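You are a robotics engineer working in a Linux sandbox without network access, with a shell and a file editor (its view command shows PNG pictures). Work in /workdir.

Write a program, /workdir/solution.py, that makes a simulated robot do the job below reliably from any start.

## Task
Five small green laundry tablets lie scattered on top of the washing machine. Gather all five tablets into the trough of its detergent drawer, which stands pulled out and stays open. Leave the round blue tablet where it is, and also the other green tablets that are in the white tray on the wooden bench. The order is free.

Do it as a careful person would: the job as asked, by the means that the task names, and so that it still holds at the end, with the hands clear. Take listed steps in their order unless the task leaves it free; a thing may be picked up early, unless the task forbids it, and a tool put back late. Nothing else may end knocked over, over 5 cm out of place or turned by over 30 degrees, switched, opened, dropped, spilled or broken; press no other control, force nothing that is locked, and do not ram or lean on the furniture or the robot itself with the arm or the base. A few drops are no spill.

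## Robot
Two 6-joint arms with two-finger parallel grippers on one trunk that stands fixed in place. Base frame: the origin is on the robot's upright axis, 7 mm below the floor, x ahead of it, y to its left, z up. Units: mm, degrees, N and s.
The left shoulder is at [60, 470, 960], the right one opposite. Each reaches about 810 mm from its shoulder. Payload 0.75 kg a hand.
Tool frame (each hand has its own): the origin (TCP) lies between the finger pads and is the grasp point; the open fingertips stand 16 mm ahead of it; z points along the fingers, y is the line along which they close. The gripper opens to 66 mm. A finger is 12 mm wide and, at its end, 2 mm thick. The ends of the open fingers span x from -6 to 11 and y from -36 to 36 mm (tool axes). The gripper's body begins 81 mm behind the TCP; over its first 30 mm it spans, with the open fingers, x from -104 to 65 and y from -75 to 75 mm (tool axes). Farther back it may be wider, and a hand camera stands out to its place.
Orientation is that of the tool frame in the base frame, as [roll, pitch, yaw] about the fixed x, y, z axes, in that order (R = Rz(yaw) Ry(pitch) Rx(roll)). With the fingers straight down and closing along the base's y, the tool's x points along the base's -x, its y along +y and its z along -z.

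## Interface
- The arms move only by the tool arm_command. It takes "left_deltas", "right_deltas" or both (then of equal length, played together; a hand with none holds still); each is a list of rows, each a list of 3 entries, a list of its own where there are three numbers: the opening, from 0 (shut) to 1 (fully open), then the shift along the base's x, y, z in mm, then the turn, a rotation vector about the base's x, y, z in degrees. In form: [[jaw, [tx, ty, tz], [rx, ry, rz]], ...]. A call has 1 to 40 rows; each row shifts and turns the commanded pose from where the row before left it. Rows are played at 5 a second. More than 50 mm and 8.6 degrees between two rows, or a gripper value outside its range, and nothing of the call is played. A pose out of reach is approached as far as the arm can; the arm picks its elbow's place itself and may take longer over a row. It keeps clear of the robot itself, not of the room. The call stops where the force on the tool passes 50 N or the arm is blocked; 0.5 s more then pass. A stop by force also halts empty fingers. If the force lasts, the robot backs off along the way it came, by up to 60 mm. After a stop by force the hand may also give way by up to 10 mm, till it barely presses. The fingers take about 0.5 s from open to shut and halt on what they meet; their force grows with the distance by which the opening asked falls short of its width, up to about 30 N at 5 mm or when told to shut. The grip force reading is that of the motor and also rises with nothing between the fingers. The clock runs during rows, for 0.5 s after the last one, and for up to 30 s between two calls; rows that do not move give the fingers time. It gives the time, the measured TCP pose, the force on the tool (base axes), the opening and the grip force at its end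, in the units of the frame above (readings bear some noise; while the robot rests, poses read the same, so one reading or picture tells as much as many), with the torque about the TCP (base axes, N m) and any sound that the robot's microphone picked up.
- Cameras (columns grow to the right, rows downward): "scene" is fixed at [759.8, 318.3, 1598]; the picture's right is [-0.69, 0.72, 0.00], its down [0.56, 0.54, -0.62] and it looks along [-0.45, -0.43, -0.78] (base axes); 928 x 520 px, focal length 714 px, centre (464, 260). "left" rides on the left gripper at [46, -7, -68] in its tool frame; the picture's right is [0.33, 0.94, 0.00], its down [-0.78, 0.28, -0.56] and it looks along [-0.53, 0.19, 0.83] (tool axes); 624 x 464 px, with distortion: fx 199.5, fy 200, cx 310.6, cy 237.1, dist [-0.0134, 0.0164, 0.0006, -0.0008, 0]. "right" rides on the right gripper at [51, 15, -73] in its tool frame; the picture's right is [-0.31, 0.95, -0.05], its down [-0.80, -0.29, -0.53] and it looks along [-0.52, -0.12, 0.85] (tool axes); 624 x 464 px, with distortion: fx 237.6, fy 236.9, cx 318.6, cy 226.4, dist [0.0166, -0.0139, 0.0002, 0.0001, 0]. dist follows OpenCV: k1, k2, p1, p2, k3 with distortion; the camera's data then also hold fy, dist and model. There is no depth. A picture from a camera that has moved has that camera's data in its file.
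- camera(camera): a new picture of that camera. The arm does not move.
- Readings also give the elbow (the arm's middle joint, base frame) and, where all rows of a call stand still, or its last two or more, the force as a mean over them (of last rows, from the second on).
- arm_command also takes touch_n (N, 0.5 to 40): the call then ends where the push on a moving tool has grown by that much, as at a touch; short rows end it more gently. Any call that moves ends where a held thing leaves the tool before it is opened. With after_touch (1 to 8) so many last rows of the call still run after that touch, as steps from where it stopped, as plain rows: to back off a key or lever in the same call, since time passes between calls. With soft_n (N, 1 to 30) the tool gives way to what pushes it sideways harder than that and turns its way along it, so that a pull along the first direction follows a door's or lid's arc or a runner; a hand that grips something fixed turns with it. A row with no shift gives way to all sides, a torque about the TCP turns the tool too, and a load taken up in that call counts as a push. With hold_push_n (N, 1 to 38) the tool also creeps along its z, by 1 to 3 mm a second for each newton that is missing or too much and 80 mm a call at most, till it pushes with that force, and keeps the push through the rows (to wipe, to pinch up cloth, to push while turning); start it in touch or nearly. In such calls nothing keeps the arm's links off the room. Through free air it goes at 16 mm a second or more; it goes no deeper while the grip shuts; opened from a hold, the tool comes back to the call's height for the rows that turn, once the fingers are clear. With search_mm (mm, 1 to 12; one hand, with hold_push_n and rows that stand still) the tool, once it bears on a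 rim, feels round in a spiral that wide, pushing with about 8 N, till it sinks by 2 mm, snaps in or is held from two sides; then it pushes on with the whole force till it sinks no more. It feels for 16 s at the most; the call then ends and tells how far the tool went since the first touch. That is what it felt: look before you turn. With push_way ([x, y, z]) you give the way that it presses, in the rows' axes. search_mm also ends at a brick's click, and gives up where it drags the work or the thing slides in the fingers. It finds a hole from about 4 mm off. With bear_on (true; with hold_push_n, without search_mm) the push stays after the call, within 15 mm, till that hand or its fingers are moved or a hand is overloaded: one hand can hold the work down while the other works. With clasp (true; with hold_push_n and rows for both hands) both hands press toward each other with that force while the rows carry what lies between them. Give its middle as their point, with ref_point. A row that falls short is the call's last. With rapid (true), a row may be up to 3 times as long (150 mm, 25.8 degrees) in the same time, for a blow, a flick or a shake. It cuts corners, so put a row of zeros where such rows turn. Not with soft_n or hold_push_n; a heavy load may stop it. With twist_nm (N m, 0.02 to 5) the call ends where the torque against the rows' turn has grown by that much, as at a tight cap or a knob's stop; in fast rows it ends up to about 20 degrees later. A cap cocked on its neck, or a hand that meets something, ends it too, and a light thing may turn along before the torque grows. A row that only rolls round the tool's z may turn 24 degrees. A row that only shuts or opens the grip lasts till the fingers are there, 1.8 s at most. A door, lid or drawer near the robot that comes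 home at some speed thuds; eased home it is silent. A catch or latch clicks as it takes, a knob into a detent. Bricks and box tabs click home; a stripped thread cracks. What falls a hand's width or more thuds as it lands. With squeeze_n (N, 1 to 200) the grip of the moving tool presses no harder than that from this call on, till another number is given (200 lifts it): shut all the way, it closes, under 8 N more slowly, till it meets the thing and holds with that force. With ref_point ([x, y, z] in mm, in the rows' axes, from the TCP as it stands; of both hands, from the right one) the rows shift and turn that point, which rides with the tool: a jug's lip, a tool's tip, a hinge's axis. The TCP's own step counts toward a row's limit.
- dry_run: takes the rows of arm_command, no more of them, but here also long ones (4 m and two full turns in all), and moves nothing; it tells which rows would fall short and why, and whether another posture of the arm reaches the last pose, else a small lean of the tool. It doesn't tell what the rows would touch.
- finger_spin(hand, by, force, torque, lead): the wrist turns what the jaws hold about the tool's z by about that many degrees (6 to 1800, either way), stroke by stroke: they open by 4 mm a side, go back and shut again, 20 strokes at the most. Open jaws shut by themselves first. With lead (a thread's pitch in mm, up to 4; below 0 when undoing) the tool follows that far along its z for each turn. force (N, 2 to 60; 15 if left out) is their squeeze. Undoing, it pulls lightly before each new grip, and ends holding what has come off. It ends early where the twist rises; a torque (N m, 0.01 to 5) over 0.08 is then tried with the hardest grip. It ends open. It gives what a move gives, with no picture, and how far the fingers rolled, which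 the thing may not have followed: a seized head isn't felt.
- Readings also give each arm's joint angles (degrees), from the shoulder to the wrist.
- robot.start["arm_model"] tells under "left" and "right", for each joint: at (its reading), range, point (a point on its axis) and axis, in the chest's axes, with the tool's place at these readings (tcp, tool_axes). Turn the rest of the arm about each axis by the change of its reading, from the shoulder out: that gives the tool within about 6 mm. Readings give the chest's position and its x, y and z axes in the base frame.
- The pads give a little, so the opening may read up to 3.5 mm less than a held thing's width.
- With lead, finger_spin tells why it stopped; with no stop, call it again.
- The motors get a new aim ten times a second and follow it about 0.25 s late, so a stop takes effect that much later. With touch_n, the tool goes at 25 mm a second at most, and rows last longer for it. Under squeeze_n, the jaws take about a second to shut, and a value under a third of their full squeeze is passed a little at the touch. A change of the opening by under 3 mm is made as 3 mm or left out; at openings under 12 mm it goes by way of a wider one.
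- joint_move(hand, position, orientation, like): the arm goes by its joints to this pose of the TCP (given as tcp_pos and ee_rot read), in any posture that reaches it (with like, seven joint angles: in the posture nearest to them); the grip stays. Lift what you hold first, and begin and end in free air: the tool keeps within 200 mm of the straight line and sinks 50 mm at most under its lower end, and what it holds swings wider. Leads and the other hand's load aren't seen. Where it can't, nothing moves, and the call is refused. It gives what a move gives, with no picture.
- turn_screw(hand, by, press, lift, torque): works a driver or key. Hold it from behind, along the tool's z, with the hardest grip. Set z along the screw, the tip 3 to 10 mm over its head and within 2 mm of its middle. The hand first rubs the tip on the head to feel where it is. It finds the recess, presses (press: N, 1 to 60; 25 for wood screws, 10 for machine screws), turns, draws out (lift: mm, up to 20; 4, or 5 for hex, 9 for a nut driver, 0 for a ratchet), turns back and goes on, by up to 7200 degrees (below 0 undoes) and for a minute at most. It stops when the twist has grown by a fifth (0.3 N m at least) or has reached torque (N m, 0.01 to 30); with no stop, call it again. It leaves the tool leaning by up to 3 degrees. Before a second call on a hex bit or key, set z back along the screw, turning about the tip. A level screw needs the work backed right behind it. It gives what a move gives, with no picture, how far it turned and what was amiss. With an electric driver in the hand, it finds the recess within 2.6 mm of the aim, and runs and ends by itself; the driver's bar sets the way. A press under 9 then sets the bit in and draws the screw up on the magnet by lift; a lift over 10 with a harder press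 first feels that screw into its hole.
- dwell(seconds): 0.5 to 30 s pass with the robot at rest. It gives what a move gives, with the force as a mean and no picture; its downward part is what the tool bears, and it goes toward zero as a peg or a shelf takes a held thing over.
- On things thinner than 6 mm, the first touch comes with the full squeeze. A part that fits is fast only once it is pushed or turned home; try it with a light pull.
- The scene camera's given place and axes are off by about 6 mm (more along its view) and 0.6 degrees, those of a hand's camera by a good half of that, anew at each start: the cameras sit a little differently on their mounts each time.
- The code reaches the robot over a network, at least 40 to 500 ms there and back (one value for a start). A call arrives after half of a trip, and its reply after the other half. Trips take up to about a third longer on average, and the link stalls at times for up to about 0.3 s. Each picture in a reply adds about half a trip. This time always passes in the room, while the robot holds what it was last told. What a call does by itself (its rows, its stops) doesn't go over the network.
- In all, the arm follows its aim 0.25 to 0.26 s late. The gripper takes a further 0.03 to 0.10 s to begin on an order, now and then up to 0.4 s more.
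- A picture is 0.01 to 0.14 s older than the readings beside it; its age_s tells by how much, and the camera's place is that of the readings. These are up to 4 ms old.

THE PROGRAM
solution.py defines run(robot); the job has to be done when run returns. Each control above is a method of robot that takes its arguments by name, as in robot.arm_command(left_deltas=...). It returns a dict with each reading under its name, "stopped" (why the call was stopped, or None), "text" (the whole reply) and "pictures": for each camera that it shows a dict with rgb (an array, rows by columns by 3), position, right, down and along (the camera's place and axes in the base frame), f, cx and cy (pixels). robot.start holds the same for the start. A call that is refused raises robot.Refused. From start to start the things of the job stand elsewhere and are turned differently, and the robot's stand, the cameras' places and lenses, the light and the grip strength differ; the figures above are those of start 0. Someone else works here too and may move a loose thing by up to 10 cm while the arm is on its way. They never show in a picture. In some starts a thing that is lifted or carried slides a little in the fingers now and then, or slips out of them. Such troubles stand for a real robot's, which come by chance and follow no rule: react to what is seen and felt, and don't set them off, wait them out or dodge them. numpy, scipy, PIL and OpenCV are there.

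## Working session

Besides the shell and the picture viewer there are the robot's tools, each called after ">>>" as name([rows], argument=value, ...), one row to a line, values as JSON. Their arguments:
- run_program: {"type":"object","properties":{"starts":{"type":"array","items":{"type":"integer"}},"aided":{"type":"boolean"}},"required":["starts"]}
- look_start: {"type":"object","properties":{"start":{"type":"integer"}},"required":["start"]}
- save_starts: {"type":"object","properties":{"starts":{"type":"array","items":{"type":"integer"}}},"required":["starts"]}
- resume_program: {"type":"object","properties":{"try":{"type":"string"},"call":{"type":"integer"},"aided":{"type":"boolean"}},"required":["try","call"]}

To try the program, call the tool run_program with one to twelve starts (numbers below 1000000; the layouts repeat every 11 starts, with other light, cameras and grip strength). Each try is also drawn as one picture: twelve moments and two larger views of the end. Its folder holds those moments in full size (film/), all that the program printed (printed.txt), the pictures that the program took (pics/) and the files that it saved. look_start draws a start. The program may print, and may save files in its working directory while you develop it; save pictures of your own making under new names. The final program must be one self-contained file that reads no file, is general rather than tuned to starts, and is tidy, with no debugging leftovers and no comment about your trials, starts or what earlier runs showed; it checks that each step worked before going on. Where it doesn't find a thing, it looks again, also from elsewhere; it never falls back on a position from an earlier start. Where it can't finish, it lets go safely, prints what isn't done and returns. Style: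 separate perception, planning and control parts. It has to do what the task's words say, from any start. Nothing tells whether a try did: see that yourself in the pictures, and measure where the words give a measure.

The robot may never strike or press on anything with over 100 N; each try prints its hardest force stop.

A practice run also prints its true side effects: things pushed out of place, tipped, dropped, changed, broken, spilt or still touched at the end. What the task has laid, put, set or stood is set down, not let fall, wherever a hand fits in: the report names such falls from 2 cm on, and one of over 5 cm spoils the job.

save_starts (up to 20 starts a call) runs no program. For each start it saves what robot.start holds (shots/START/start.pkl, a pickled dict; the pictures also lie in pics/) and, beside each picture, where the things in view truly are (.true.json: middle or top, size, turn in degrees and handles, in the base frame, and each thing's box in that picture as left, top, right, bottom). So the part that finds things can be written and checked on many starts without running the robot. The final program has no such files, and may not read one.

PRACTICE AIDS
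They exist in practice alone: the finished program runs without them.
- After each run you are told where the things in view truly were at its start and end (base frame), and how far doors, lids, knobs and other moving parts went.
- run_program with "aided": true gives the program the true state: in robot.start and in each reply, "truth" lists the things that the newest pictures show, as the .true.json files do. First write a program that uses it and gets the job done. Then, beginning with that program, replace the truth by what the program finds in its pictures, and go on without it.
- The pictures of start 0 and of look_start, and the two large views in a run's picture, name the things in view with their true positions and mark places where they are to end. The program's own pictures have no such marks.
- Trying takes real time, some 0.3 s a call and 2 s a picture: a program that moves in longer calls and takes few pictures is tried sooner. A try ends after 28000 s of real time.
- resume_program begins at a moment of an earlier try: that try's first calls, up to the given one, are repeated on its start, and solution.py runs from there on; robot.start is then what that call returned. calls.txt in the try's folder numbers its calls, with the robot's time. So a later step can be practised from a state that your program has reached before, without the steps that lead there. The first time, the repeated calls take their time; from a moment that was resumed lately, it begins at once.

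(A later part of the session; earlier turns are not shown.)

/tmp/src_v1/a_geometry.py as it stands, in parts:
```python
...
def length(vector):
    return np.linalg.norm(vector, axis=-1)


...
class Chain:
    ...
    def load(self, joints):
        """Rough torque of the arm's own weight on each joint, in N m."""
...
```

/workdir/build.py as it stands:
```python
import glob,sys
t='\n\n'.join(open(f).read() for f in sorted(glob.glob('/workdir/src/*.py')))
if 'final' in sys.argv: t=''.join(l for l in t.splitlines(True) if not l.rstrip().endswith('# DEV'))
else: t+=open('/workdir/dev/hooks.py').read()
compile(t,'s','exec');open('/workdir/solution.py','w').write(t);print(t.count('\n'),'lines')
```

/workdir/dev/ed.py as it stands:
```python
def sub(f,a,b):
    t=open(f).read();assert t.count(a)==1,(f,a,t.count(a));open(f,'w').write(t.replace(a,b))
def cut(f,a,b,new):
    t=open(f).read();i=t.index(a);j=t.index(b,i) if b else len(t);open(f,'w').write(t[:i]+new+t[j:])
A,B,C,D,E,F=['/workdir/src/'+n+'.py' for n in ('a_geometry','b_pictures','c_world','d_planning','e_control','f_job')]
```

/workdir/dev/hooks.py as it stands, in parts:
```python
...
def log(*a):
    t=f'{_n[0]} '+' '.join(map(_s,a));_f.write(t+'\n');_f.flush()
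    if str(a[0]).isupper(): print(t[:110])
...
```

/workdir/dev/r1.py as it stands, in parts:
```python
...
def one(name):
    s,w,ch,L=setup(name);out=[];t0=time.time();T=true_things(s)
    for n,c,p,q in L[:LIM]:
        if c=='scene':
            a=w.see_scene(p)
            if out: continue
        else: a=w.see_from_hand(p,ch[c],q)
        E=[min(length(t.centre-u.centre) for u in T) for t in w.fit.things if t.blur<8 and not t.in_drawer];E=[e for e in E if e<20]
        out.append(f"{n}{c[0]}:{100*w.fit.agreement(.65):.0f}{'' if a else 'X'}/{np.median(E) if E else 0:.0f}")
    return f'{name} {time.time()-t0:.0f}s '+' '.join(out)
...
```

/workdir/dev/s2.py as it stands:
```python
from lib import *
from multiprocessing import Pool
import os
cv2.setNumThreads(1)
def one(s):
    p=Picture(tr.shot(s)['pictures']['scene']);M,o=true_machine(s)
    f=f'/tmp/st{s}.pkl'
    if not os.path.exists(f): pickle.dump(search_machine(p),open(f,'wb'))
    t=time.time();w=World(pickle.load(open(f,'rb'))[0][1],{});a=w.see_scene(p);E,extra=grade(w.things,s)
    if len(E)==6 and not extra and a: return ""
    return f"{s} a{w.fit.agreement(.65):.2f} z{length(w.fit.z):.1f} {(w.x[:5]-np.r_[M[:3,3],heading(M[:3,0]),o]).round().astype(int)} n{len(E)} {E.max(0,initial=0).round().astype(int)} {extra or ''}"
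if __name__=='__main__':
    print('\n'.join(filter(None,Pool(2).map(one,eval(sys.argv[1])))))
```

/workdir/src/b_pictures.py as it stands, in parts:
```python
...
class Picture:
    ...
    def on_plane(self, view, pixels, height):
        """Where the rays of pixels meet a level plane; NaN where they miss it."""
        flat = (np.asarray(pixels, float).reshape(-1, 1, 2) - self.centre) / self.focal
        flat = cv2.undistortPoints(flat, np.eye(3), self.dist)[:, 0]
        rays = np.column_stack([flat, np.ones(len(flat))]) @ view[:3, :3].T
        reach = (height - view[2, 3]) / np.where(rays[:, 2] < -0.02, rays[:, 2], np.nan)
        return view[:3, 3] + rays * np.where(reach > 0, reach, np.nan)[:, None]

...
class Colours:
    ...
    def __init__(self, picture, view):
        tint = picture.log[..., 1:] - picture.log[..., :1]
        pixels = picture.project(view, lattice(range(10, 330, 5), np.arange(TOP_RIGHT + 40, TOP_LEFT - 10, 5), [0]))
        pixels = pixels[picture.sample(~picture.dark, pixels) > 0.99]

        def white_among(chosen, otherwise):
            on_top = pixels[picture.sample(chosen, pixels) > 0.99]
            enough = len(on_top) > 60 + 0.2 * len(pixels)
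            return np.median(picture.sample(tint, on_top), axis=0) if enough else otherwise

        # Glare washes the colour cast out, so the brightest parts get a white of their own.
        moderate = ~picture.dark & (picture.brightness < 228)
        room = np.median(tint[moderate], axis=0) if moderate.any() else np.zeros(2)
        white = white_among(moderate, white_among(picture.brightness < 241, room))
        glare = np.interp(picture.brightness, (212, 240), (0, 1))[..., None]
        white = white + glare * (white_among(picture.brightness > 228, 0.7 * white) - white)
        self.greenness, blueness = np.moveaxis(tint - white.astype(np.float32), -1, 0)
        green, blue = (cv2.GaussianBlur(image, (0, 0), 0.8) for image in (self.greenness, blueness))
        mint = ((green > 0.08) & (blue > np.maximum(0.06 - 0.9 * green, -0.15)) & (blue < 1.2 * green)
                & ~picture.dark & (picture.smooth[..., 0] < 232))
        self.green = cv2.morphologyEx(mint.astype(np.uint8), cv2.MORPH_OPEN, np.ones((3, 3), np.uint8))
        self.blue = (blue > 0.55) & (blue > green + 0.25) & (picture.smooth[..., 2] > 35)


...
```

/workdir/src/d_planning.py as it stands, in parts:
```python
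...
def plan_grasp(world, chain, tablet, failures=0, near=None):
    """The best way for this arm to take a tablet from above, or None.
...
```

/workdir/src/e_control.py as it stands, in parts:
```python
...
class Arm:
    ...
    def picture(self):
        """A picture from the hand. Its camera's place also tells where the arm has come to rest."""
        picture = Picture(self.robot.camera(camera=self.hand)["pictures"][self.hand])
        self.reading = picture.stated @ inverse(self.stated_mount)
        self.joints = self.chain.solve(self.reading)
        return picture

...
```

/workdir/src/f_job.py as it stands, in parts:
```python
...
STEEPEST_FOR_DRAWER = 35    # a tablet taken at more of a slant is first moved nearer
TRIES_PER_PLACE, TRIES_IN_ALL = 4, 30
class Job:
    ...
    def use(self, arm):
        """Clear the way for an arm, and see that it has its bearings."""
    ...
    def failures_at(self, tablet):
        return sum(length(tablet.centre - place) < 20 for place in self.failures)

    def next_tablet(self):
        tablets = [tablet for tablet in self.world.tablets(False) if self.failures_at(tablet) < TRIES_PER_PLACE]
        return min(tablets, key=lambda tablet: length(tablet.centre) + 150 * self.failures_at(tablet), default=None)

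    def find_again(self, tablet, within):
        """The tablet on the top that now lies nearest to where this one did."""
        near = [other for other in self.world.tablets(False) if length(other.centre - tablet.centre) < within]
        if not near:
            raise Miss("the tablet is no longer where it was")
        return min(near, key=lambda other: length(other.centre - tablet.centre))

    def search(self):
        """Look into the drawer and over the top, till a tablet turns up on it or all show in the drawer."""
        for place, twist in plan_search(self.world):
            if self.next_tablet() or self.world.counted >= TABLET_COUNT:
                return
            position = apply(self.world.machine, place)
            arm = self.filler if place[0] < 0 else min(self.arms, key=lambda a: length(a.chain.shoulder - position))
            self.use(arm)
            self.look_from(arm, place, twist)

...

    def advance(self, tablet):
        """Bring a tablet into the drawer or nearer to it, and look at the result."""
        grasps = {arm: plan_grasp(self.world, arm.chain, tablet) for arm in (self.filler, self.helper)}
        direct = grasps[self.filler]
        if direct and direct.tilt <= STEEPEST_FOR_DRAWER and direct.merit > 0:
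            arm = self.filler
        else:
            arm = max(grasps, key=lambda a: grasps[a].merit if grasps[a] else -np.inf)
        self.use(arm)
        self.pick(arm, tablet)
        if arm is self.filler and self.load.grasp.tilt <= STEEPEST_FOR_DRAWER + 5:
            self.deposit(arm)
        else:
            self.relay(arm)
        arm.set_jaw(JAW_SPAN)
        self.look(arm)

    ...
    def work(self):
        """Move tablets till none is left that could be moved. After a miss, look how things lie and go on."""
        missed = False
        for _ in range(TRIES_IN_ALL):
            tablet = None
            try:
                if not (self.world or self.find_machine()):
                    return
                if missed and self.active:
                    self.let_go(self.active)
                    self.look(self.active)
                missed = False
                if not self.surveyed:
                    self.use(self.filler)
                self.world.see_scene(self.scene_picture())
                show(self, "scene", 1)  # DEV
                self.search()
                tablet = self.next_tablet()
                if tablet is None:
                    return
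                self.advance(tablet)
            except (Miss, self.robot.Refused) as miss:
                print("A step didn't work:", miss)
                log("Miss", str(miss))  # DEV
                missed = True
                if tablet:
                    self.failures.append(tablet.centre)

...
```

```bash
cd /workdir && sed -n '/^118 /,/^125 /p' runs/011_start107/log.txt | cut -c1-150; python - <<'E'
import pickle,numpy as np
for s,ks in ((107,(119,120,121,122,123)),(103,(23,24,25,100,101,102,149,150,151,183,184,185))):
  st,rec=pickle.load(open(f'/workdir/runs/011_start{s}/rec.pkl','rb'))
  for k in ks:
    c,a,r=rec[k-1];print(s,k,len(a.get('left_deltas',[])),r.get('left_wrist_force'),r.get('left_gripper_width'),r.get('left_grip_force'))
E
grep -h 'look scene' runs/011_start103/log.txt | cut -d' ' -f1,6 | tr '\n' ' '; ls runs/011_start107/film; head -3 runs/011_start107/calls.txt | cut -c1-200
```

```text
118   slid [1.8 0 2.6] [-0 2.1 0]
118 down left (-34,-22,-74.9 a0 t10 r0)
120    miss left [2.3 0.2 -0.6] [-1 5 -7 -3 6 1] [0 1 1 -1 -1 1]
121    miss left [3.4 -2.5 7.2] [-0 -6 -4 -3 1 -2] [0.3 1 1 -0.8 -1 1]
121   at (-31,-25,-67.7 a-0 t11 r-1)
123    miss left [0.3 -0.4 1.5] [1 -1 -1 -1 0 1] [-0 -1 -1 1 1 -1]
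125 look left a0.69 z0.6 o169 n3 D(-126,-25) D(-112,46) D(-83,-23) D(-32,-27) B(194,-83) T(200,-313)
107 119 40 [2.3, -2.4, 5.0] 27.3 12.0
107 120 5 [-0.6, 0.5, 4.1] 27.3 11.4
107 121 8 [3.7, -3.2, 10.7] 27.3 12.2
107 122 4 [-4.1, 4.9, 3.2] 36.2 0.1
107 123 15 [-0.5, 0.9, -8.1] 36.2 0.2
103 23 9 [3.8, -1.4, 5.1] 35.3 12.2
103 24 4 [-0.3, 1.0, 4.0] 44.4 0.0
103 25 15 [-0.9, 0.9, -7.8] 44.4 0.0
103 100 9 [0.7, 0.4, 7.4] 27.4 11.4
103 101 4 [1.2, -0.8, 4.6] 36.2 0.1
103 102 15 [0.3, -0.3, -8.0] 36.2 0.0
103 149 8 [1.0, 0.6, 4.8] 27.4 12.7
103 150 4 [-6.4, 6.5, 2.7] 36.2 0.0
103 151 16 [-1.5, 0.5, -8.9] 36.2 0.0
103 183 9 [-9.0, 10.0, 8.0] 27.4 13.0
103 184 4 [-8.8, 10.8, 9.3] 36.0 0.1
103 185 16 [-1.9, -0.5, -8.5] 36.2 0.1
3 o191 11 o187 28 o187 51 o187 69 o187 88 o187 105 o187 119 o187 135 o187 154 o187 171 o187 188 o187 00_0s.png
01_28s.png
02_45s.png
03_73s.png
04_103s.png
05_130s.png
06_155s.png
07_192s.png
08_233s.png
09_290s.png
10_326s.png
11_383s.png
1 1.8 s joint_move
2 3.5 s joint_move
3 3.5 s camera
```

```bash
cd /workdir/dev; python - <<'E'
from ed import *
sub(B,'''        mint = ((green > 0.08) & (blue > np.maximum(0.06 - 0.9 * green, -0.15)) & (blue < 1.2 * green)
                & ~picture.dark & (picture.smooth[..., 0] < 232))
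''','''        mint = ((green > 0.08) & (blue > 0.06 - 0.9 * green) & (blue < 1.2 * green)
                & ~picture.dark & (picture.smooth[..., 0] < 232))
        # Tablets turn olive only in the trough's warm shade; over the top, olive is a leaf.
        olive = mint & (blue < 0.1 * green - 0.02)
        if olive.any():
            mint[olive] = picture.on_plane(view, np.argwhere(olive)[:, ::-1], 0.0)[:, 0] < 0
''')
cut(F,'    def next_tablet(self):','    def find_again(self','''    def waiting(self):
        """The tablets on the top that are still worth a try, in the order in which to try them."""
        tablets = [tablet for tablet in self.world.tablets(False) if self.failures_at(tablet) < TRIES_PER_PLACE]
        return sorted(tablets, key=lambda tablet: length(tablet.centre) + 150 * self.failures_at(tablet))

''')
sub(F,"if self.next_tablet() or self.world.counted","if self.waiting() or self.world.counted")
cut(F,'    def advance(self, tablet):','        self.use(arm)\n        self.pick','''    def choose(self):
        """The next tablet and the arm for it. One that is hemmed in waits till its neighbours are gone."""
        options = []
        for tablet in self.waiting():
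            direct, other = (plan_grasp(self.world, arm.chain, tablet) for arm in (self.filler, self.helper))
            if direct and direct.tilt <= STEEPEST_FOR_DRAWER and direct.merit > 0:
                return tablet, self.filler
            options += [(grasp.merit if grasp else -np.inf, tablet, arm)
                        for grasp, arm in ((direct, self.filler), (other, self.helper))]
            if max(merit for merit, _, _ in options) > 2:
                break
        return max(options, key=lambda option: option[0])[1:]

    def advance(self, arm, tablet):
        """Bring a tablet into the drawer or nearer to it, and look at the result."""
''')
sub(F,'''                tablet = self.next_tablet()
                if tablet is None:
                    return
                self.advance(tablet)
''','''                if not self.waiting():
                    return
                tablet, arm = self.choose()
                self.advance(arm, tablet)
''')
t=open('r1.py').read()
t=t.replace('''        out.append(f"{n}{c[0]}''','''        if LIM>100:
            x=f"D{len(w.tablets(True))}/{w.counted}T{len(w.tablets(False))}{'f'*sum(t.face>0 for t in w.things)}{'' if a else 'X'}"
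            if not out or out[-1].split(':')[1]!=x: out.append(f'{n}:{x}')
            continue
        out.append(f"{n}{c[0]}''').replace("if out: continue","if out and LIM<100: continue")
open('r1.py','w').write(t)
E
export OMP_NUM_THREADS=1; python s2.py "range(60)" | cut -c1-150;python r1.py 999 011_start100 011_start103 011_start104 011_start107 011_start109 011_start7; grep -v miss ../runs/011_start7/log.txt | grep -B1 -A3 Miss | cut -c1-160
```

```text
40 a0.76 z0.9 [-1  7 -4  1 -4] n5 [ 3  3 12] 
46 a0.86 z0.5 [-15  -4   1  -1   3] n5 [3 2 9] 
57 a0.86 z1.0 [5 9 0 0 1] n5 [2 1 3] 
011_start100 25s 3:D0/0T5 13:D0/0T4 25:D1/1T4 41:D2/1T4 42:D2/1T3 64:D2/1T4 65:D2/1T3 85:D3/2T2 103:D3/2T3 104:D3/2T2 120:D4/3T1 137:D4/3T2 138:D4/3T1 155:D4/4T0
011_start103 27s 3:D0/0T5 27:D1/1T5 28:D1/1T4 50:D1/1T5 51:D1/1T4 68:D2/2T4 69:D2/2T3 87:D2/2T4 88:D2/2T3 104:D3/3T3 105:D3/3T2 134:D3/3T3 135:D3/3T2 153:D4/4T1 170:D4/4T2 171:D4/4T1 187:D5/5T0
011_start104 29s 3:D0/0T5 28:D1/1T5 29:D1/1T4 52:D1/1T5 53:D1/1T4 69:D2/2T4 70:D2/2T3 89:D2/2T4 94:D2/2T3 110:D3/3T2 127:D3/3T3 145:D4/4T2 146:D4/4T1 164:D4/4T2 165:D4/4T1 174:D4/4T1X 183:D5/4T1 184:D5/4T0 186:D5/5T0
011_start107 23s 3:D0/0T5 29:D1/1T5 30:D1/1T4 46:D2/2T4 47:D2/2T3 70:D2/2T4 71:D2/2T3 90:D3/3T2 107:D3/3T3 108:D3/3T2 125:D4/3T1 142:D4/3T2 143:D4/3T1 147:D4/4T1 160:D5/4T0 163:D5/5T0
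011_start109 21s 3:D0/0T5 26:D1/1T5 27:D1/1T4 43:D2/2T4 44:D2/2T3 58:D2/2T4 59:D2/2T3 73:D3/3T2 96:D3/3T3 97:D3/3T2 104:D3/3T2f 113:D4/4T1 130:D4/4T2 131:D4/4T1 147:D5/5T1 148:D5/5T0
011_start7 18s 3:D0/0T5 39:D1/1T5 40:D1/1T4 58:D2/1T4 59:D2/2T3 74:D3/3T3 75:D3/3T2 91:D4/4T2 92:D4/4T1 120:D5/5T1 121:D5/5T0
19 down right (-111,-22,-74.8 a-180 t20 r0)
20 Miss stopped in row 19 (right hand): the held thing left the tool; the commanded pose is now the measured one
23 look right a0.78 z1.0 o160 n0 T(70,1) T(157,-251) T(160,-27) T(180,-324) B(195,-99) T(234,-219)
24 look scene a0.78 z0.4 o160 n0 T(70,1) T(157,-251) T(160,-28) T(180,-324) B(195,-99) T(234,-219)
26 look right a0.86 z0.4 o160 n0 T(70,1) T(157,-251) T(160,-28) T(180,-324) B(197,-99) T(234,-219)
--
100 down right (-37,-15,-75.6 a0 t0 r0)
101 Miss stopped in row 12 (right hand): the held thing left the tool; the commanded pose is now the measured one
105 look right a0.82 z0.6 o160 n4 D(-113,-24) D(-108,34) D(-80,-25) D(-54,42) T(141,-223) B(194,-100)
106 look scene a0.78 z0.3 o160 n4 D(-113,-24) D(-108,34) D(-83,-25) D(-54,42) T(141,-223) B(194,-100)
108 look right a0.72 z0.3 o160 n4 D(-113,-24) D(-108,34) D(-83,-25) D(-54,42) T(141,-223) B(194,-100)
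```

```bash
cd /workdir && python build.py
```

```text
1636 lines
```

>>> run_program(starts=[199,200,201,202,204,206,207,209])

```text
start 199: the program ran to its end; ended at 371 s after 159 calls; force stops 0; side effects: none; picture: runs/012_start199/film.png
truly, at the start (base frame, mm): laundry tablet middle [485.0, 150.0, 877.0], turned -45.0 degrees; inside of the detergent drawer top [328.0, 94.0, 770.0], turned -95.0 degrees; laundry tablet middle [529.0, 51.0, 877.0], turned -58.0 degrees; laundry tablet middle [493.0, -59.0, 877.0], turned 171.0 degrees; laundry tablet middle [506.0, -197.0, 877.0], turned -82.0 degrees; laundry tablet middle [614.0, -133.0, 877.0], turned 54.0 degrees; washing machine programme dial middle [388.0, -94.0, 809.0], turned to 0.0 degrees (shut 0.0, open 250.0); washing machine start button middle [371.0, -368.0, 796.0], slid to -0.0 (shut 0.0, open 3.0); laundry tablet middle [409.0, -521.0, 919.0], turned -95.0 degrees; laundry tablet middle [459.0, -526.0, 919.0], turned -68.0 degrees; sponge middle [280.0, -549.0, 923.0]; laundry tablet middle [405.0, -566.0, 919.0], turned -86.0 degrees; cistern tablet middle [588.0, -493.0, 915.0], turned -95.0 degrees; pod tray middle [430.0, -568.0, 924.0], turned -95.0 degrees; laundry tablet middle [455.0, -571.0, 919.0], turned -59.0 degrees; detergent drawer middle [324.0, 95.0, 798.0], slid to 195.7 (shut 0.0, open 200.0)
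truly, at the end (base frame, mm): laundry tablet middle [321.0, 50.0, 778.0], turned -95.0 degrees; inside of the detergent drawer top [328.0, 94.0, 770.0], turned -95.0 degrees; laundry tablet middle [288.0, 76.0, 778.0], turned 174.0 degrees; laundry tablet middle [370.0, 67.0, 778.0], turned 175.0 degrees; laundry tablet middle [329.0, 117.0, 778.0], turned -95.0 degrees; laundry tablet middle [370.0, 114.0, 778.0], turned 175.0 degrees; sponge middle [280.0, -549.0, 923.0]; laundry tablet middle [409.0, -521.0, 919.0], turned -95.0 degrees; laundry tablet middle [405.0, -566.0, 919.0], turned -86.0 degrees; laundry tablet middle [459.0, -526.0, 919.0], turned -68.0 degrees; pod tray middle [430.0, -568.0, 924.0], turned -95.0 degrees; laundry tablet middle [455.0, -571.0, 919.0], turned -59.0 degrees; laundry tablet middle [401.0, -611.0, 919.0], turned -77.0 degrees; laundry tablet middle [451.0, -616.0, 919.0], turned -50.0 degrees; washing machine start button middle [371.0, -368.0, 796.0], slid to -0.0 (shut 0.0, open 3.0); nail brush middle [302.0, -715.0, 923.0], turned -22.0 degrees
truly, parts that move: washing machine programme dial turns from 0 (shut) to 250 (open) degrees: 0 at the start, 0 to 0 on the way, 0 at the end; washing machine start button slides from 0 (shut) to 3 (open) mm: -0 at the start, -0 to -0 on the way, -0 at the end; detergent drawer slides from 0 (shut) to 200 (open) mm: 195.7 at the start, 195.7 to 195.7 on the way, 195.7 at the end; washing machine door turns from 0 (shut) to 130 (open) degrees: 0 at the start, 0 to 0 on the way, 0 at the end
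Done: all five tablets lie in the detergent drawer.
159 END F37 real 484

start 200: the program ran to its end; ended at 438 s after 186 calls; force stops 0; side effects: none; picture: runs/012_start200/film.png
truly, at the start (base frame, mm): laundry tablet middle [481.0, 144.0, 871.0], turned -71.0 degrees; inside of the detergent drawer top [346.0, 118.0, 764.0], turned -89.0 degrees; laundry tablet middle [571.0, -74.0, 871.0], turned 10.0 degrees; laundry tablet middle [642.0, -73.0, 871.0], turned -54.0 degrees; laundry tablet middle [523.0, -20.0, 871.0], turned 91.0 degrees; laundry tablet middle [633.0, -139.0, 871.0], turned 76.0 degrees; detergent drawer middle [342.0, 119.0, 792.0], slid to 133.9 (shut 0.0, open 200.0); washing machine programme dial middle [363.0, -63.0, 803.0], turned to 0.0 degrees (shut 0.0, open 250.0); cistern tablet middle [631.0, 87.0, 871.0], turned -89.0 degrees; washing machine start button middle [374.0, -337.0, 790.0], slid to -0.0 (shut 0.0, open 3.0); laundry tablet middle [428.0, -486.0, 913.0], turned -89.0 degrees; laundry tablet middle [429.0, -531.0, 913.0], turned -80.0 degrees; pod tray middle [454.0, -531.0, 918.0], turned -89.0 degrees; cistern tablet middle [603.0, -439.0, 909.0], turned -89.0 degrees; sponge middle [313.0, -566.0, 916.0]
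truly, at the end (base frame, mm): laundry tablet middle [318.0, 83.0, 772.0], turned -172.0 degrees; inside of the detergent drawer top [346.0, 118.0, 764.0], turned -89.0 degrees; laundry tablet middle [354.0, 154.0, 772.0], turned 179.0 degrees; laundry tablet middle [356.0, 120.0, 781.0], turned -89.0 degrees; laundry tablet middle [361.0, 94.0, 772.0], turned -179.0 degrees; laundry tablet middle [309.0, 134.0, 772.0], turned 0.0 degrees; sponge middle [313.0, -566.0, 916.0]; laundry tablet middle [428.0, -486.0, 913.0], turned -89.0 degrees; laundry tablet middle [429.0, -531.0, 913.0], turned -80.0 degrees; laundry tablet middle [478.0, -485.0, 913.0], turned -62.0 degrees; pod tray middle [454.0, -531.0, 918.0], turned -89.0 degrees; laundry tablet middle [429.0, -576.0, 913.0], turned -71.0 degrees; laundry tablet middle [479.0, -530.0, 913.0], turned -53.0 degrees; laundry tablet middle [479.0, -575.0, 913.0], turned -44.0 degrees; nail brush middle [331.0, -674.0, 917.0], turned -15.0 degrees; washing machine start button middle [374.0, -337.0, 790.0], slid to -0.0 (shut 0.0, open 3.0)
truly, parts that move: detergent drawer slides from 0 (shut) to 200 (open) mm: 133.9 at the start, 133.8 to 133.9 on the way, 133.8 at the end; washing machine programme dial turns from 0 (shut) to 250 (open) degrees: 0 at the start, 0 to 0 on the way, 0 at the end; washing machine start button slides from 0 (shut) to 3 (open) mm: -0 at the start, -0 to -0 on the way, -0 at the end; washing machine drum turns from 0 (shut) to 360 (open) degrees: 0 at the start, 0 to 0 on the way, 0 at the end; washing machine door turns from 0 (shut) to 130 (open) degrees: 0 at the start, 0 to 0 on the way, 0 at the end
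Done: all five tablets lie in the detergent drawer.
186 END F35 real 579

start 201: the program ran to its end; ended at 329 s after 143 calls; force stops 0; side effects: none; picture: runs/012_start201/film.png
truly, at the start (base frame, mm): laundry tablet middle [536.0, 92.0, 868.0], turned 81.0 degrees; inside of the detergent drawer top [349.0, 144.0, 761.0], turned -88.0 degrees; laundry tablet middle [539.0, 33.0, 868.0], turned 4.0 degrees; laundry tablet middle [563.0, -25.0, 868.0], turned 67.0 degrees; laundry tablet middle [589.0, -159.0, 868.0], turned -19.0 degrees; laundry tablet middle [523.0, 160.0, 868.0], turned -165.0 degrees; detergent drawer middle [345.0, 144.0, 789.0], slid to 194.0 (shut 0.0, open 200.0); washing machine programme dial middle [432.0, -35.0, 800.0], turned to 0.0 degrees (shut 0.0, open 250.0); cistern tablet middle [588.0, 120.0, 868.0], turned -88.0 degrees; washing machine start button middle [453.0, -308.0, 787.0], slid to -0.0 (shut 0.0, open 3.0); laundry tablet middle [512.0, -455.0, 910.0], turned -88.0 degrees; sponge middle [391.0, -497.0, 913.0]; laundry tablet middle [562.0, -453.0, 910.0], turned -61.0 degrees
truly, at the end (base frame, mm): laundry tablet middle [306.0, 121.0, 769.0], turned -87.0 degrees; inside of the detergent drawer top [349.0, 144.0, 761.0], turned -88.0 degrees; laundry tablet middle [398.0, 110.0, 769.0], turned -21.0 degrees; laundry tablet middle [391.0, 169.0, 769.0], turned 92.0 degrees; laundry tablet middle [356.0, 168.0, 769.0], turned 92.0 degrees; laundry tablet middle [351.0, 102.0, 769.0], turned 93.0 degrees; sponge middle [391.0, -497.0, 913.0]; laundry tablet middle [512.0, -455.0, 910.0], turned -88.0 degrees; laundry tablet middle [514.0, -500.0, 910.0], turned -79.0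 degrees; laundry tablet middle [516.0, -545.0, 910.0], turned -70.0 degrees; pod tray middle [539.0, -499.0, 915.0], turned -88.0 degrees; nail brush middle [404.0, -667.0, 914.0], turned -19.0 degrees; laundry tablet middle [562.0, -453.0, 910.0], turned -61.0 degrees; laundry tablet middle [564.0, -498.0, 910.0], turned -52.0 degrees; laundry tablet middle [566.0, -542.0, 910.0], turned -43.0 degrees; dryer water tank middle [483.0, -521.0, 802.0], turned -88.0 degrees
truly, parts that move: detergent drawer slides from 0 (shut) to 200 (open) mm: 194 at the start, 194 to 194 on the way, 194 at the end; washing machine programme dial turns from 0 (shut) to 250 (open) degrees: 0 at the start, 0 to 0 on the way, 0 at the end; washing machine start button slides from 0 (shut) to 3 (open) mm: -0 at the start, -0 to -0 on the way, -0 at the end; washing machine door turns from 0 (shut) to 130 (open) degrees: 0 at the start, 0 to 0 on the way, 0 at the end
A step didn't work: the tablet is no longer where it was
Done: all five tablets lie in the detergent drawer.
143 END F35 real 445

start 202: the program ran to its end; ended at 440 s after 178 calls; force stops 0; side effects: none; picture: runs/012_start202/film.png
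truly, at the start (base frame, mm): laundry tablet middle [565.0, 65.0, 876.0], turned -158.0 degrees; inside of the detergent drawer top [341.0, 160.0, 769.0], turned -92.0 degrees; laundry tablet middle [610.0, -59.0, 876.0], turned 151.0 degrees; laundry tablet middle [608.0, -173.0, 876.0], turned -35.0 degrees; laundry tablet middle [608.0, -118.0, 876.0], turned 16.0 degrees; laundry tablet middle [497.0, -78.0, 876.0], turned -127.0 degrees; detergent drawer middle [336.0, 161.0, 797.0], slid to 187.0 (shut 0.0, open 200.0); washing machine programme dial middle [401.0, -24.0, 808.0], turned to 0.0 degrees (shut 0.0, open 250.0); washing machine start button middle [398.0, -299.0, 795.0], slid to -0.0 (shut 0.0, open 3.0); cistern tablet middle [631.0, 33.0, 876.0], turned -92.0 degrees; laundry tablet middle [495.0, -452.0, 918.0], turned -65.0 degrees; sponge middle [338.0, -521.0, 921.0]; pod tray middle [468.0, -496.0, 923.0], turned -92.0 degrees; cistern tablet middle [622.0, -412.0, 914.0], turned -92.0 degrees; laundry tablet middle [441.0, -540.0, 918.0], turned -74.0 degrees
truly, at the end (base frame, mm): laundry tablet middle [296.0, 178.0, 777.0], turned 88.0 degrees; inside of the detergent drawer top [341.0, 160.0, 769.0], turned -92.0 degrees; laundry tablet middle [387.0, 135.0, 777.0], turned 178.0 degrees; laundry tablet middle [388.0, 180.0, 777.0], turned -3.0 degrees; laundry tablet middle [342.0, 183.0, 777.0], turned 178.0 degrees; laundry tablet middle [340.0, 115.0, 777.0], turned 178.0 degrees; sponge middle [338.0, -521.0, 921.0]; laundry tablet middle [445.0, -450.0, 918.0], turned -92.0 degrees; laundry tablet middle [443.0, -495.0, 918.0], turned -83.0 degrees; laundry tablet middle [441.0, -540.0, 918.0], turned -74.0 degrees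; pod tray middle [468.0, -496.0, 923.0], turned -92.0 degrees; laundry tablet middle [495.0, -452.0, 918.0], turned -65.0 degrees; laundry tablet middle [493.0, -497.0, 918.0], turned -56.0 degrees; laundry tablet middle [491.0, -542.0, 918.0], turned -47.0 degrees; nail brush middle [314.0, -675.0, 922.0], turned -39.0 degrees; dryer water tank middle [410.0, -513.0, 810.0], turned -92.0 degrees
truly, parts that move: detergent drawer slides from 0 (shut) to 200 (open) mm: 187 at the start, 187 to 187 on the way, 187 at the end; washing machine programme dial turns from 0 (shut) to 250 (open) degrees: 0 at the start, 0 to 0 on the way, 0 at the end; washing machine start button slides from 0 (shut) to 3 (open) mm: -0 at the start, -0 to -0 on the way, -0 at the end; washing machine door turns from 0 (shut) to 130 (open) degrees: 0 at the start, 0 to 0 on the way, 0 at the end; washing machine drum turns from 0 (shut) to 360 (open) degrees: 0 at the start, 0 to 0 on the way, 0 at the end
Done: all five tablets lie in the detergent drawer.
178 END F35 real 556

start 204: the program ran to its end; ended at 257 s after 92 calls; force stops 0; side effects: none; picture: runs/012_start204/film.png
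truly, at the start (base frame, mm): laundry tablet middle [630.0, -421.0, 862.0], turned 90.0 degrees; inside of the detergent drawer top [370.0, -267.0, 755.0], turned -128.0 degrees; laundry tablet middle [484.0, -447.0, 862.0], turned -121.0 degrees; laundry tablet middle [403.0, -608.0, 862.0], turned 46.0 degrees; laundry tablet middle [351.0, -669.0, 862.0], turned -130.0 degrees; laundry tablet middle [484.0, -637.0, 862.0], turned 120.0 degrees; washing machine programme dial middle [317.0, -458.0, 795.0], turned to 0.0 degrees (shut 0.0, open 250.0); cistern tablet middle [550.0, -529.0, 863.0], turned -128.0 degrees; detergent drawer middle [367.0, -264.0, 784.0], slid to 195.1 (shut 0.0, open 200.0)
truly, at the end (base frame, mm): laundry tablet middle [422.0, -280.0, 763.0], turned 52.0 degrees; inside of the detergent drawer top [370.0, -267.0, 755.0], turned -128.0 degrees; laundry tablet middle [396.0, -234.0, 763.0], turned -128.0 degrees; laundry tablet middle [378.0, -331.0, 763.0], turned 51.0 degrees; laundry tablet middle [373.0, -267.0, 763.0], turned -128.0 degrees; laundry tablet middle [343.0, -305.0, 763.0], turned -131.0 degrees; washing machine programme dial middle [317.0, -458.0, 795.0], turned to 0.0 degrees (shut 0.0, open 250.0); cistern tablet middle [550.0, -529.0, 863.0], turned -128.0 degrees; detergent drawer middle [367.0, -264.0, 784.0], slid to 195.1 (shut 0.0, open 200.0); washing machine start button middle [154.0, -678.0, 782.0], slid to -0.0 (shut 0.0, open 3.0)
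truly, parts that move: washing machine programme dial turns from 0 (shut) to 250 (open) degrees: 0 at the start, 0 to 0 on the way, 0 at the end; detergent drawer slides from 0 (shut) to 200 (open) mm: 195.1 at the start, 195.1 to 195.1 on the way, 195.1 at the end; washing machine door turns from 0 (shut) to 130 (open) degrees: 0 at the start, 0 to 0 on the way, 0 at the end; washing machine start button slides from 0 (shut) to 3 (open) mm: -0 at the start, -0 to -0 on the way, -0 at the end
Done: all five tablets lie in the detergent drawer.
92 END F33 real 350

start 206: the program ran to its end; ended at 385 s after 158 calls; force stops 0; side effects: none; picture: runs/012_start206/film.png
truly, at the start (base frame, mm): laundry tablet middle [462.0, 104.0, 870.0], turned -36.0 degrees; inside of the detergent drawer top [340.0, 111.0, 763.0], turned -84.0 degrees; laundry tablet middle [563.0, 84.0, 870.0], turned -54.0 degrees; laundry tablet middle [597.0, -193.0, 870.0], turned -14.0 degrees; laundry tablet middle [636.0, -88.0, 870.0], turned 165.0 degrees; laundry tablet middle [655.0, -169.0, 870.0], turned -6.0 degrees; detergent drawer middle [335.0, 111.0, 791.0], slid to 171.5 (shut 0.0, open 200.0); washing machine programme dial middle [412.0, -64.0, 802.0], turned to 0.0 degrees (shut 0.0, open 250.0); washing machine start button middle [451.0, -335.0, 789.0], slid to -0.0 (shut 0.0, open 3.0); cistern tablet middle [627.0, 57.0, 870.0], turned -84.0 degrees; laundry tablet middle [520.0, -478.0, 912.0], turned -84.0 degrees; sponge middle [406.0, -552.0, 916.0]; laundry tablet middle [570.0, -472.0, 912.0], turned -57.0 degrees; laundry tablet middle [525.0, -523.0, 912.0], turned -75.0 degrees
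truly, at the end (base frame, mm): laundry tablet middle [309.0, 150.0, 771.0], turned -84.0 degrees; inside of the detergent drawer top [340.0, 111.0, 763.0], turned -84.0 degrees; laundry tablet middle [299.0, 82.0, 771.0], turned -174.0 degrees; laundry tablet middle [343.0, 90.0, 771.0], turned 6.0 degrees; laundry tablet middle [376.0, 137.0, 771.0], turned -174.0 degrees; laundry tablet middle [387.0, 92.0, 771.0], turned -174.0 degrees; sponge middle [406.0, -552.0, 916.0]; laundry tablet middle [520.0, -478.0, 912.0], turned -84.0 degrees; laundry tablet middle [525.0, -523.0, 912.0], turned -75.0 degrees; pod tray middle [550.0, -520.0, 917.0], turned -84.0 degrees; laundry tablet middle [530.0, -567.0, 912.0], turned -66.0 degrees; laundry tablet middle [570.0, -472.0, 912.0], turned -57.0 degrees; laundry tablet middle [575.0, -517.0, 912.0], turned -48.0 degrees; nail brush middle [484.0, -671.0, 916.0], turned -24.0 degrees; washing machine start button middle [451.0, -335.0, 789.0], slid to -0.0 (shut 0.0, open 3.0); laundry tablet middle [579.0, -562.0, 912.0], turned -39.0 degrees
truly, parts that move: detergent drawer slides from 0 (shut) to 200 (open) mm: 171.5 at the start, 171.5 to 171.6 on the way, 171.5 at the end; washing machine programme dial turns from 0 (shut) to 250 (open) degrees: 0 at the start, 0 to 0 on the way, 0 at the end; washing machine start button slides from 0 (shut) to 3 (open) mm: -0 at the start, -0 to -0 on the way, -0 at the end; washing machine door turns from 0 (shut) to 130 (open) degrees: 0 at the start, 0 to 0 on the way, 0 at the end; washing machine drum turns from 0 (shut) to 360 (open) degrees: 0 at the start, 0 to 0 on the way, 0 at the end
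Done: all five tablets lie in the detergent drawer.
158 END F37 real 502

start 207: the program ran to its end; ended at 390 s after 156 calls; force stops 0; side effects: none; picture: runs/012_start207/film.png
truly, at the start (base frame, mm): laundry tablet middle [587.0, 47.0, 874.0], turned 54.0 degrees; inside of the detergent drawer top [331.0, 53.0, 767.0], turned -91.0 degrees; laundry tablet middle [476.0, 29.0, 874.0], turned 56.0 degrees; laundry tablet middle [494.0, -204.0, 874.0], turned -24.0 degrees; laundry tablet middle [599.0, -253.0, 874.0], turned 5.0 degrees; laundry tablet middle [700.0, -123.0, 874.0], turned 86.0 degrees; detergent drawer middle [327.0, 54.0, 796.0], slid to 173.4 (shut 0.0, open 200.0); washing machine programme dial middle [384.0, -130.0, 807.0], turned to 0.0 degrees (shut 0.0, open 250.0); cistern tablet middle [612.0, -49.0, 875.0], turned -91.0 degrees; washing machine start button middle [389.0, -404.0, 794.0], slid to -0.0 (shut 0.0, open 3.0); sponge middle [319.0, -541.0, 920.0]; laundry tablet middle [440.0, -553.0, 916.0], turned -91.0 degrees
truly, at the end (base frame, mm): laundry tablet middle [310.0, 75.0, 775.0], turned -1.0 degrees; inside of the detergent drawer top [331.0, 53.0, 767.0], turned -91.0 degrees; laundry tablet middle [289.0, 31.0, 775.0], turned -87.0 degrees; laundry tablet middle [374.0, 98.0, 775.0], turned 1.0 degrees; laundry tablet middle [328.0, 30.0, 775.0], turned 89.0 degrees; laundry tablet middle [376.0, 46.0, 775.0], turned 179.0 degrees; sponge middle [319.0, -541.0, 920.0]; laundry tablet middle [440.0, -553.0, 916.0], turned -91.0 degrees; laundry tablet middle [490.0, -554.0, 916.0], turned -64.0 degrees; pod tray middle [464.0, -599.0, 921.0], turned -91.0 degrees; washing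 machine start button middle [389.0, -404.0, 794.0], slid to -0.0 (shut 0.0, open 3.0); laundry tablet middle [489.0, -644.0, 916.0], turned -46.0 degrees; dryer water tank middle [407.0, -618.0, 809.0], turned -91.0 degrees; cistern tablet middle [616.0, -511.0, 913.0], turned -91.0 degrees; nail brush middle [339.0, -792.0, 921.0], turned -3.0 degrees; washing machine programme dial middle [384.0, -130.0, 807.0], turned to 0.0 degrees (shut 0.0, open 250.0)
truly, parts that move: detergent drawer slides from 0 (shut) to 200 (open) mm: 173.4 at the start, 173.4 to 173.4 on the way, 173.4 at the end; washing machine programme dial turns from 0 (shut) to 250 (open) degrees: 0 at the start, 0 to 0 on the way, 0 at the end; washing machine start button slides from 0 (shut) to 3 (open) mm: -0 at the start, -0 to -0 on the way, -0 at the end; washing machine door turns from 0 (shut) to 130 (open) degrees: 0 at the start, 0 to 0 on the way, 0 at the end
Done: all five tablets lie in the detergent drawer.
156 END F36 real 495

start 209: the program ran to its end; ended at 336 s after 139 calls; force stops 0; side effects: none; picture: runs/012_start209/film.png
truly, at the start (base frame, mm): laundry tablet middle [485.0, 171.0, 877.0], turned 57.0 degrees; inside of the detergent drawer top [319.0, 103.0, 770.0], turned -83.0 degrees; laundry tablet middle [553.0, 75.0, 877.0], turned 39.0 degrees; laundry tablet middle [541.0, -18.0, 877.0], turned 46.0 degrees; laundry tablet middle [507.0, -163.0, 877.0], turned 132.0 degrees; laundry tablet middle [646.0, -107.0, 877.0], turned -40.0 degrees; washing machine programme dial middle [399.0, -72.0, 810.0], turned to 0.0 degrees (shut 0.0, open 250.0); detergent drawer middle [315.0, 103.0, 799.0], slid to 178.1 (shut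 0.0, open 200.0); washing machine start button middle [439.0, -343.0, 797.0], slid to -0.0 (shut 0.0, open 3.0); cistern tablet middle [614.0, 44.0, 878.0], turned -83.0 degrees; sponge middle [387.0, -504.0, 923.0]; laundry tablet middle [508.0, -485.0, 919.0], turned -83.0 degrees; laundry tablet middle [558.0, -479.0, 919.0], turned -56.0 degrees
truly, at the end (base frame, mm): laundry tablet middle [321.0, 60.0, 778.0], turned 97.0 degrees; inside of the detergent drawer top [319.0, 103.0, 770.0], turned -83.0 degrees; laundry tablet middle [275.0, 82.0, 778.0], turned -83.0 degrees; laundry tablet middle [312.0, 129.0, 778.0], turned 6.0 degrees; laundry tablet middle [356.0, 82.0, 778.0], turned 7.0 degrees; laundry tablet middle [354.0, 128.0, 778.0], turned 5.0 degrees; sponge middle [387.0, -504.0, 923.0]; laundry tablet middle [508.0, -485.0, 919.0], turned -83.0 degrees; laundry tablet middle [514.0, -529.0, 919.0], turned -74.0 degrees; pod tray middle [538.0, -527.0, 924.0], turned -83.0 degrees; laundry tablet middle [558.0, -479.0, 919.0], turned -56.0 degrees; laundry tablet middle [519.0, -574.0, 919.0], turned -65.0 degrees; laundry tablet middle [563.0, -524.0, 919.0], turned -47.0 degrees; nail brush middle [456.0, -681.0, 924.0], turned -39.0 degrees; washing machine start button middle [439.0, -343.0, 797.0], slid to -0.0 (shut 0.0, open 3.0); laundry tablet middle [568.0, -569.0, 919.0], turned -38.0 degrees
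truly, parts that move: washing machine programme dial turns from 0 (shut) to 250 (open) degrees: 0 at the start, 0 to 0 on the way, 0 at the end; detergent drawer slides from 0 (shut) to 200 (open) mm: 178.1 at the start, 178 to 178.1 on the way, 178 at the end; washing machine start button slides from 0 (shut) to 3 (open) mm: -0 at the start, -0 to -0 on the way, -0 at the end
Done: all five tablets lie in the detergent drawer.
139 END F33 real 453
```

```bash
cd /workdir && cat > dev/dn.sh <<'E'
awk '/ down '${2:-left}'/{p=1} p{print} / look /{p=0}' /workdir/runs/*$1/log.txt | sed 's/^[0-9]* *miss [a-z]* //; s/\] \[.*$/]/; s/ [TB](.*//; s/^[0-9]* *at .*//; s/look [a-z]* a.... z...//' | tr '\n' ' ' | sed 's/[0-9]* down/\n&/g'; echo
E
sh dev/dn.sh 012_start200; grep 'grasp left' runs/012_start200/log.txt; grep -v miss runs/012_start201/log.txt | grep -B5 -A3 Miss | cut -c1-150
```

```text
19 down left (-76,-36,-78.9 a-180 t0 r12) [-0.6 0.3 -1.3] [-0.3 1 0.4]  [-1.6 0.9 -0.6] 26  o134 n1 D(-75,-36) 
62 down left (-31,-23,-76.5 a0 t10 r0) [-0.6 0.3 -0.2] [-0.4 2 0]  [-0.3 1 0.6] 69  o135 n2 D(-75,-36) D(-33,-22) 
99 down left (-36,30,-79.9 a0 t0 r0) [-0.6 -0.1 0.7] [-0.1 -0.8 -0.5]  [-0.2 0.9 -0.2] 106  o135 n3 D(-75,-36) D(-39,29) D(-33,-22) 
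136 down left (-84,15,-81.5 a-180 t0 r0) [-1.6 1.3 0] [-1.1 0.3 -0.9]  [-1.8 0.3 1.2] 143  o135 n4 D(-83,15) D(-75,-36) D(-38,29) D(-33,-22) 
176 down left (-41,3,-61.7 a-90 t20 r12) [1.7 -0.8 -1.5] [2.4 -0.6 2]  [1.9 -0 -1.3] 182  o135 n4 D(-84,15) D(-75,-35) D(-38,29) D(-34,-1) D(-32,-25) 
13 grasp left (90,21,20.0 a-72 t0 r0) m 8.6 w 28.0
56 grasp left (44,-32,20.0 a-105 t0 r0) m 8.4 w 28.0
91 grasp left (45,-49,20.0 a-105 t0 r0) m 8.4 w 28.0
130 grasp left (43,-35,20.0 a-85 t0 r0) m 8.6 w 28.0
166 grasp left (46,-30,20.0 a1 t0 r0) m 8.5 w 28.0
93 down left (-63,23,-77.9 a0 t10 r0)
95   at (-63,22,-77.8 a-0 t10 r0)
99 look left a0.73 z0.6 o195 n3 D(-153,-20) D(-105,-42) D(-63,23) D(-59,-37) T(120,-314) B(129,-34)
100 look scene a0.83 z0.2 o195 n3 D(-153,-20) D(-106,-41) D(-63,23) D(-59,-37) Tf3(26,8) T(120,-314) B(129,-34)
102 look left a0.69 z0.6 o195 n4 D(-153,-22) D(-106,-41) D(-64,23) D(-60,-37) T(120,-314) B(130,-35)
102 Miss the tablet is no longer where it was
105 look left a0.70 z0.4 o195 n4 D(-153,-22) D(-106,-41) D(-64,23) D(-60,-37) T(120,-314) B(130,-35)
106 look scene a0.77 z0.2 o195 n4 D(-153,-22) D(-106,-41) D(-64,23) D(-60,-37) T(120,-314) B(130,-35)
110 look right a0.78 z0.9 o195 n4 D(-153,-22) D(-106,-41) D(-64,23) D(-60,-37) T(120,-315) B(130,-35)
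```

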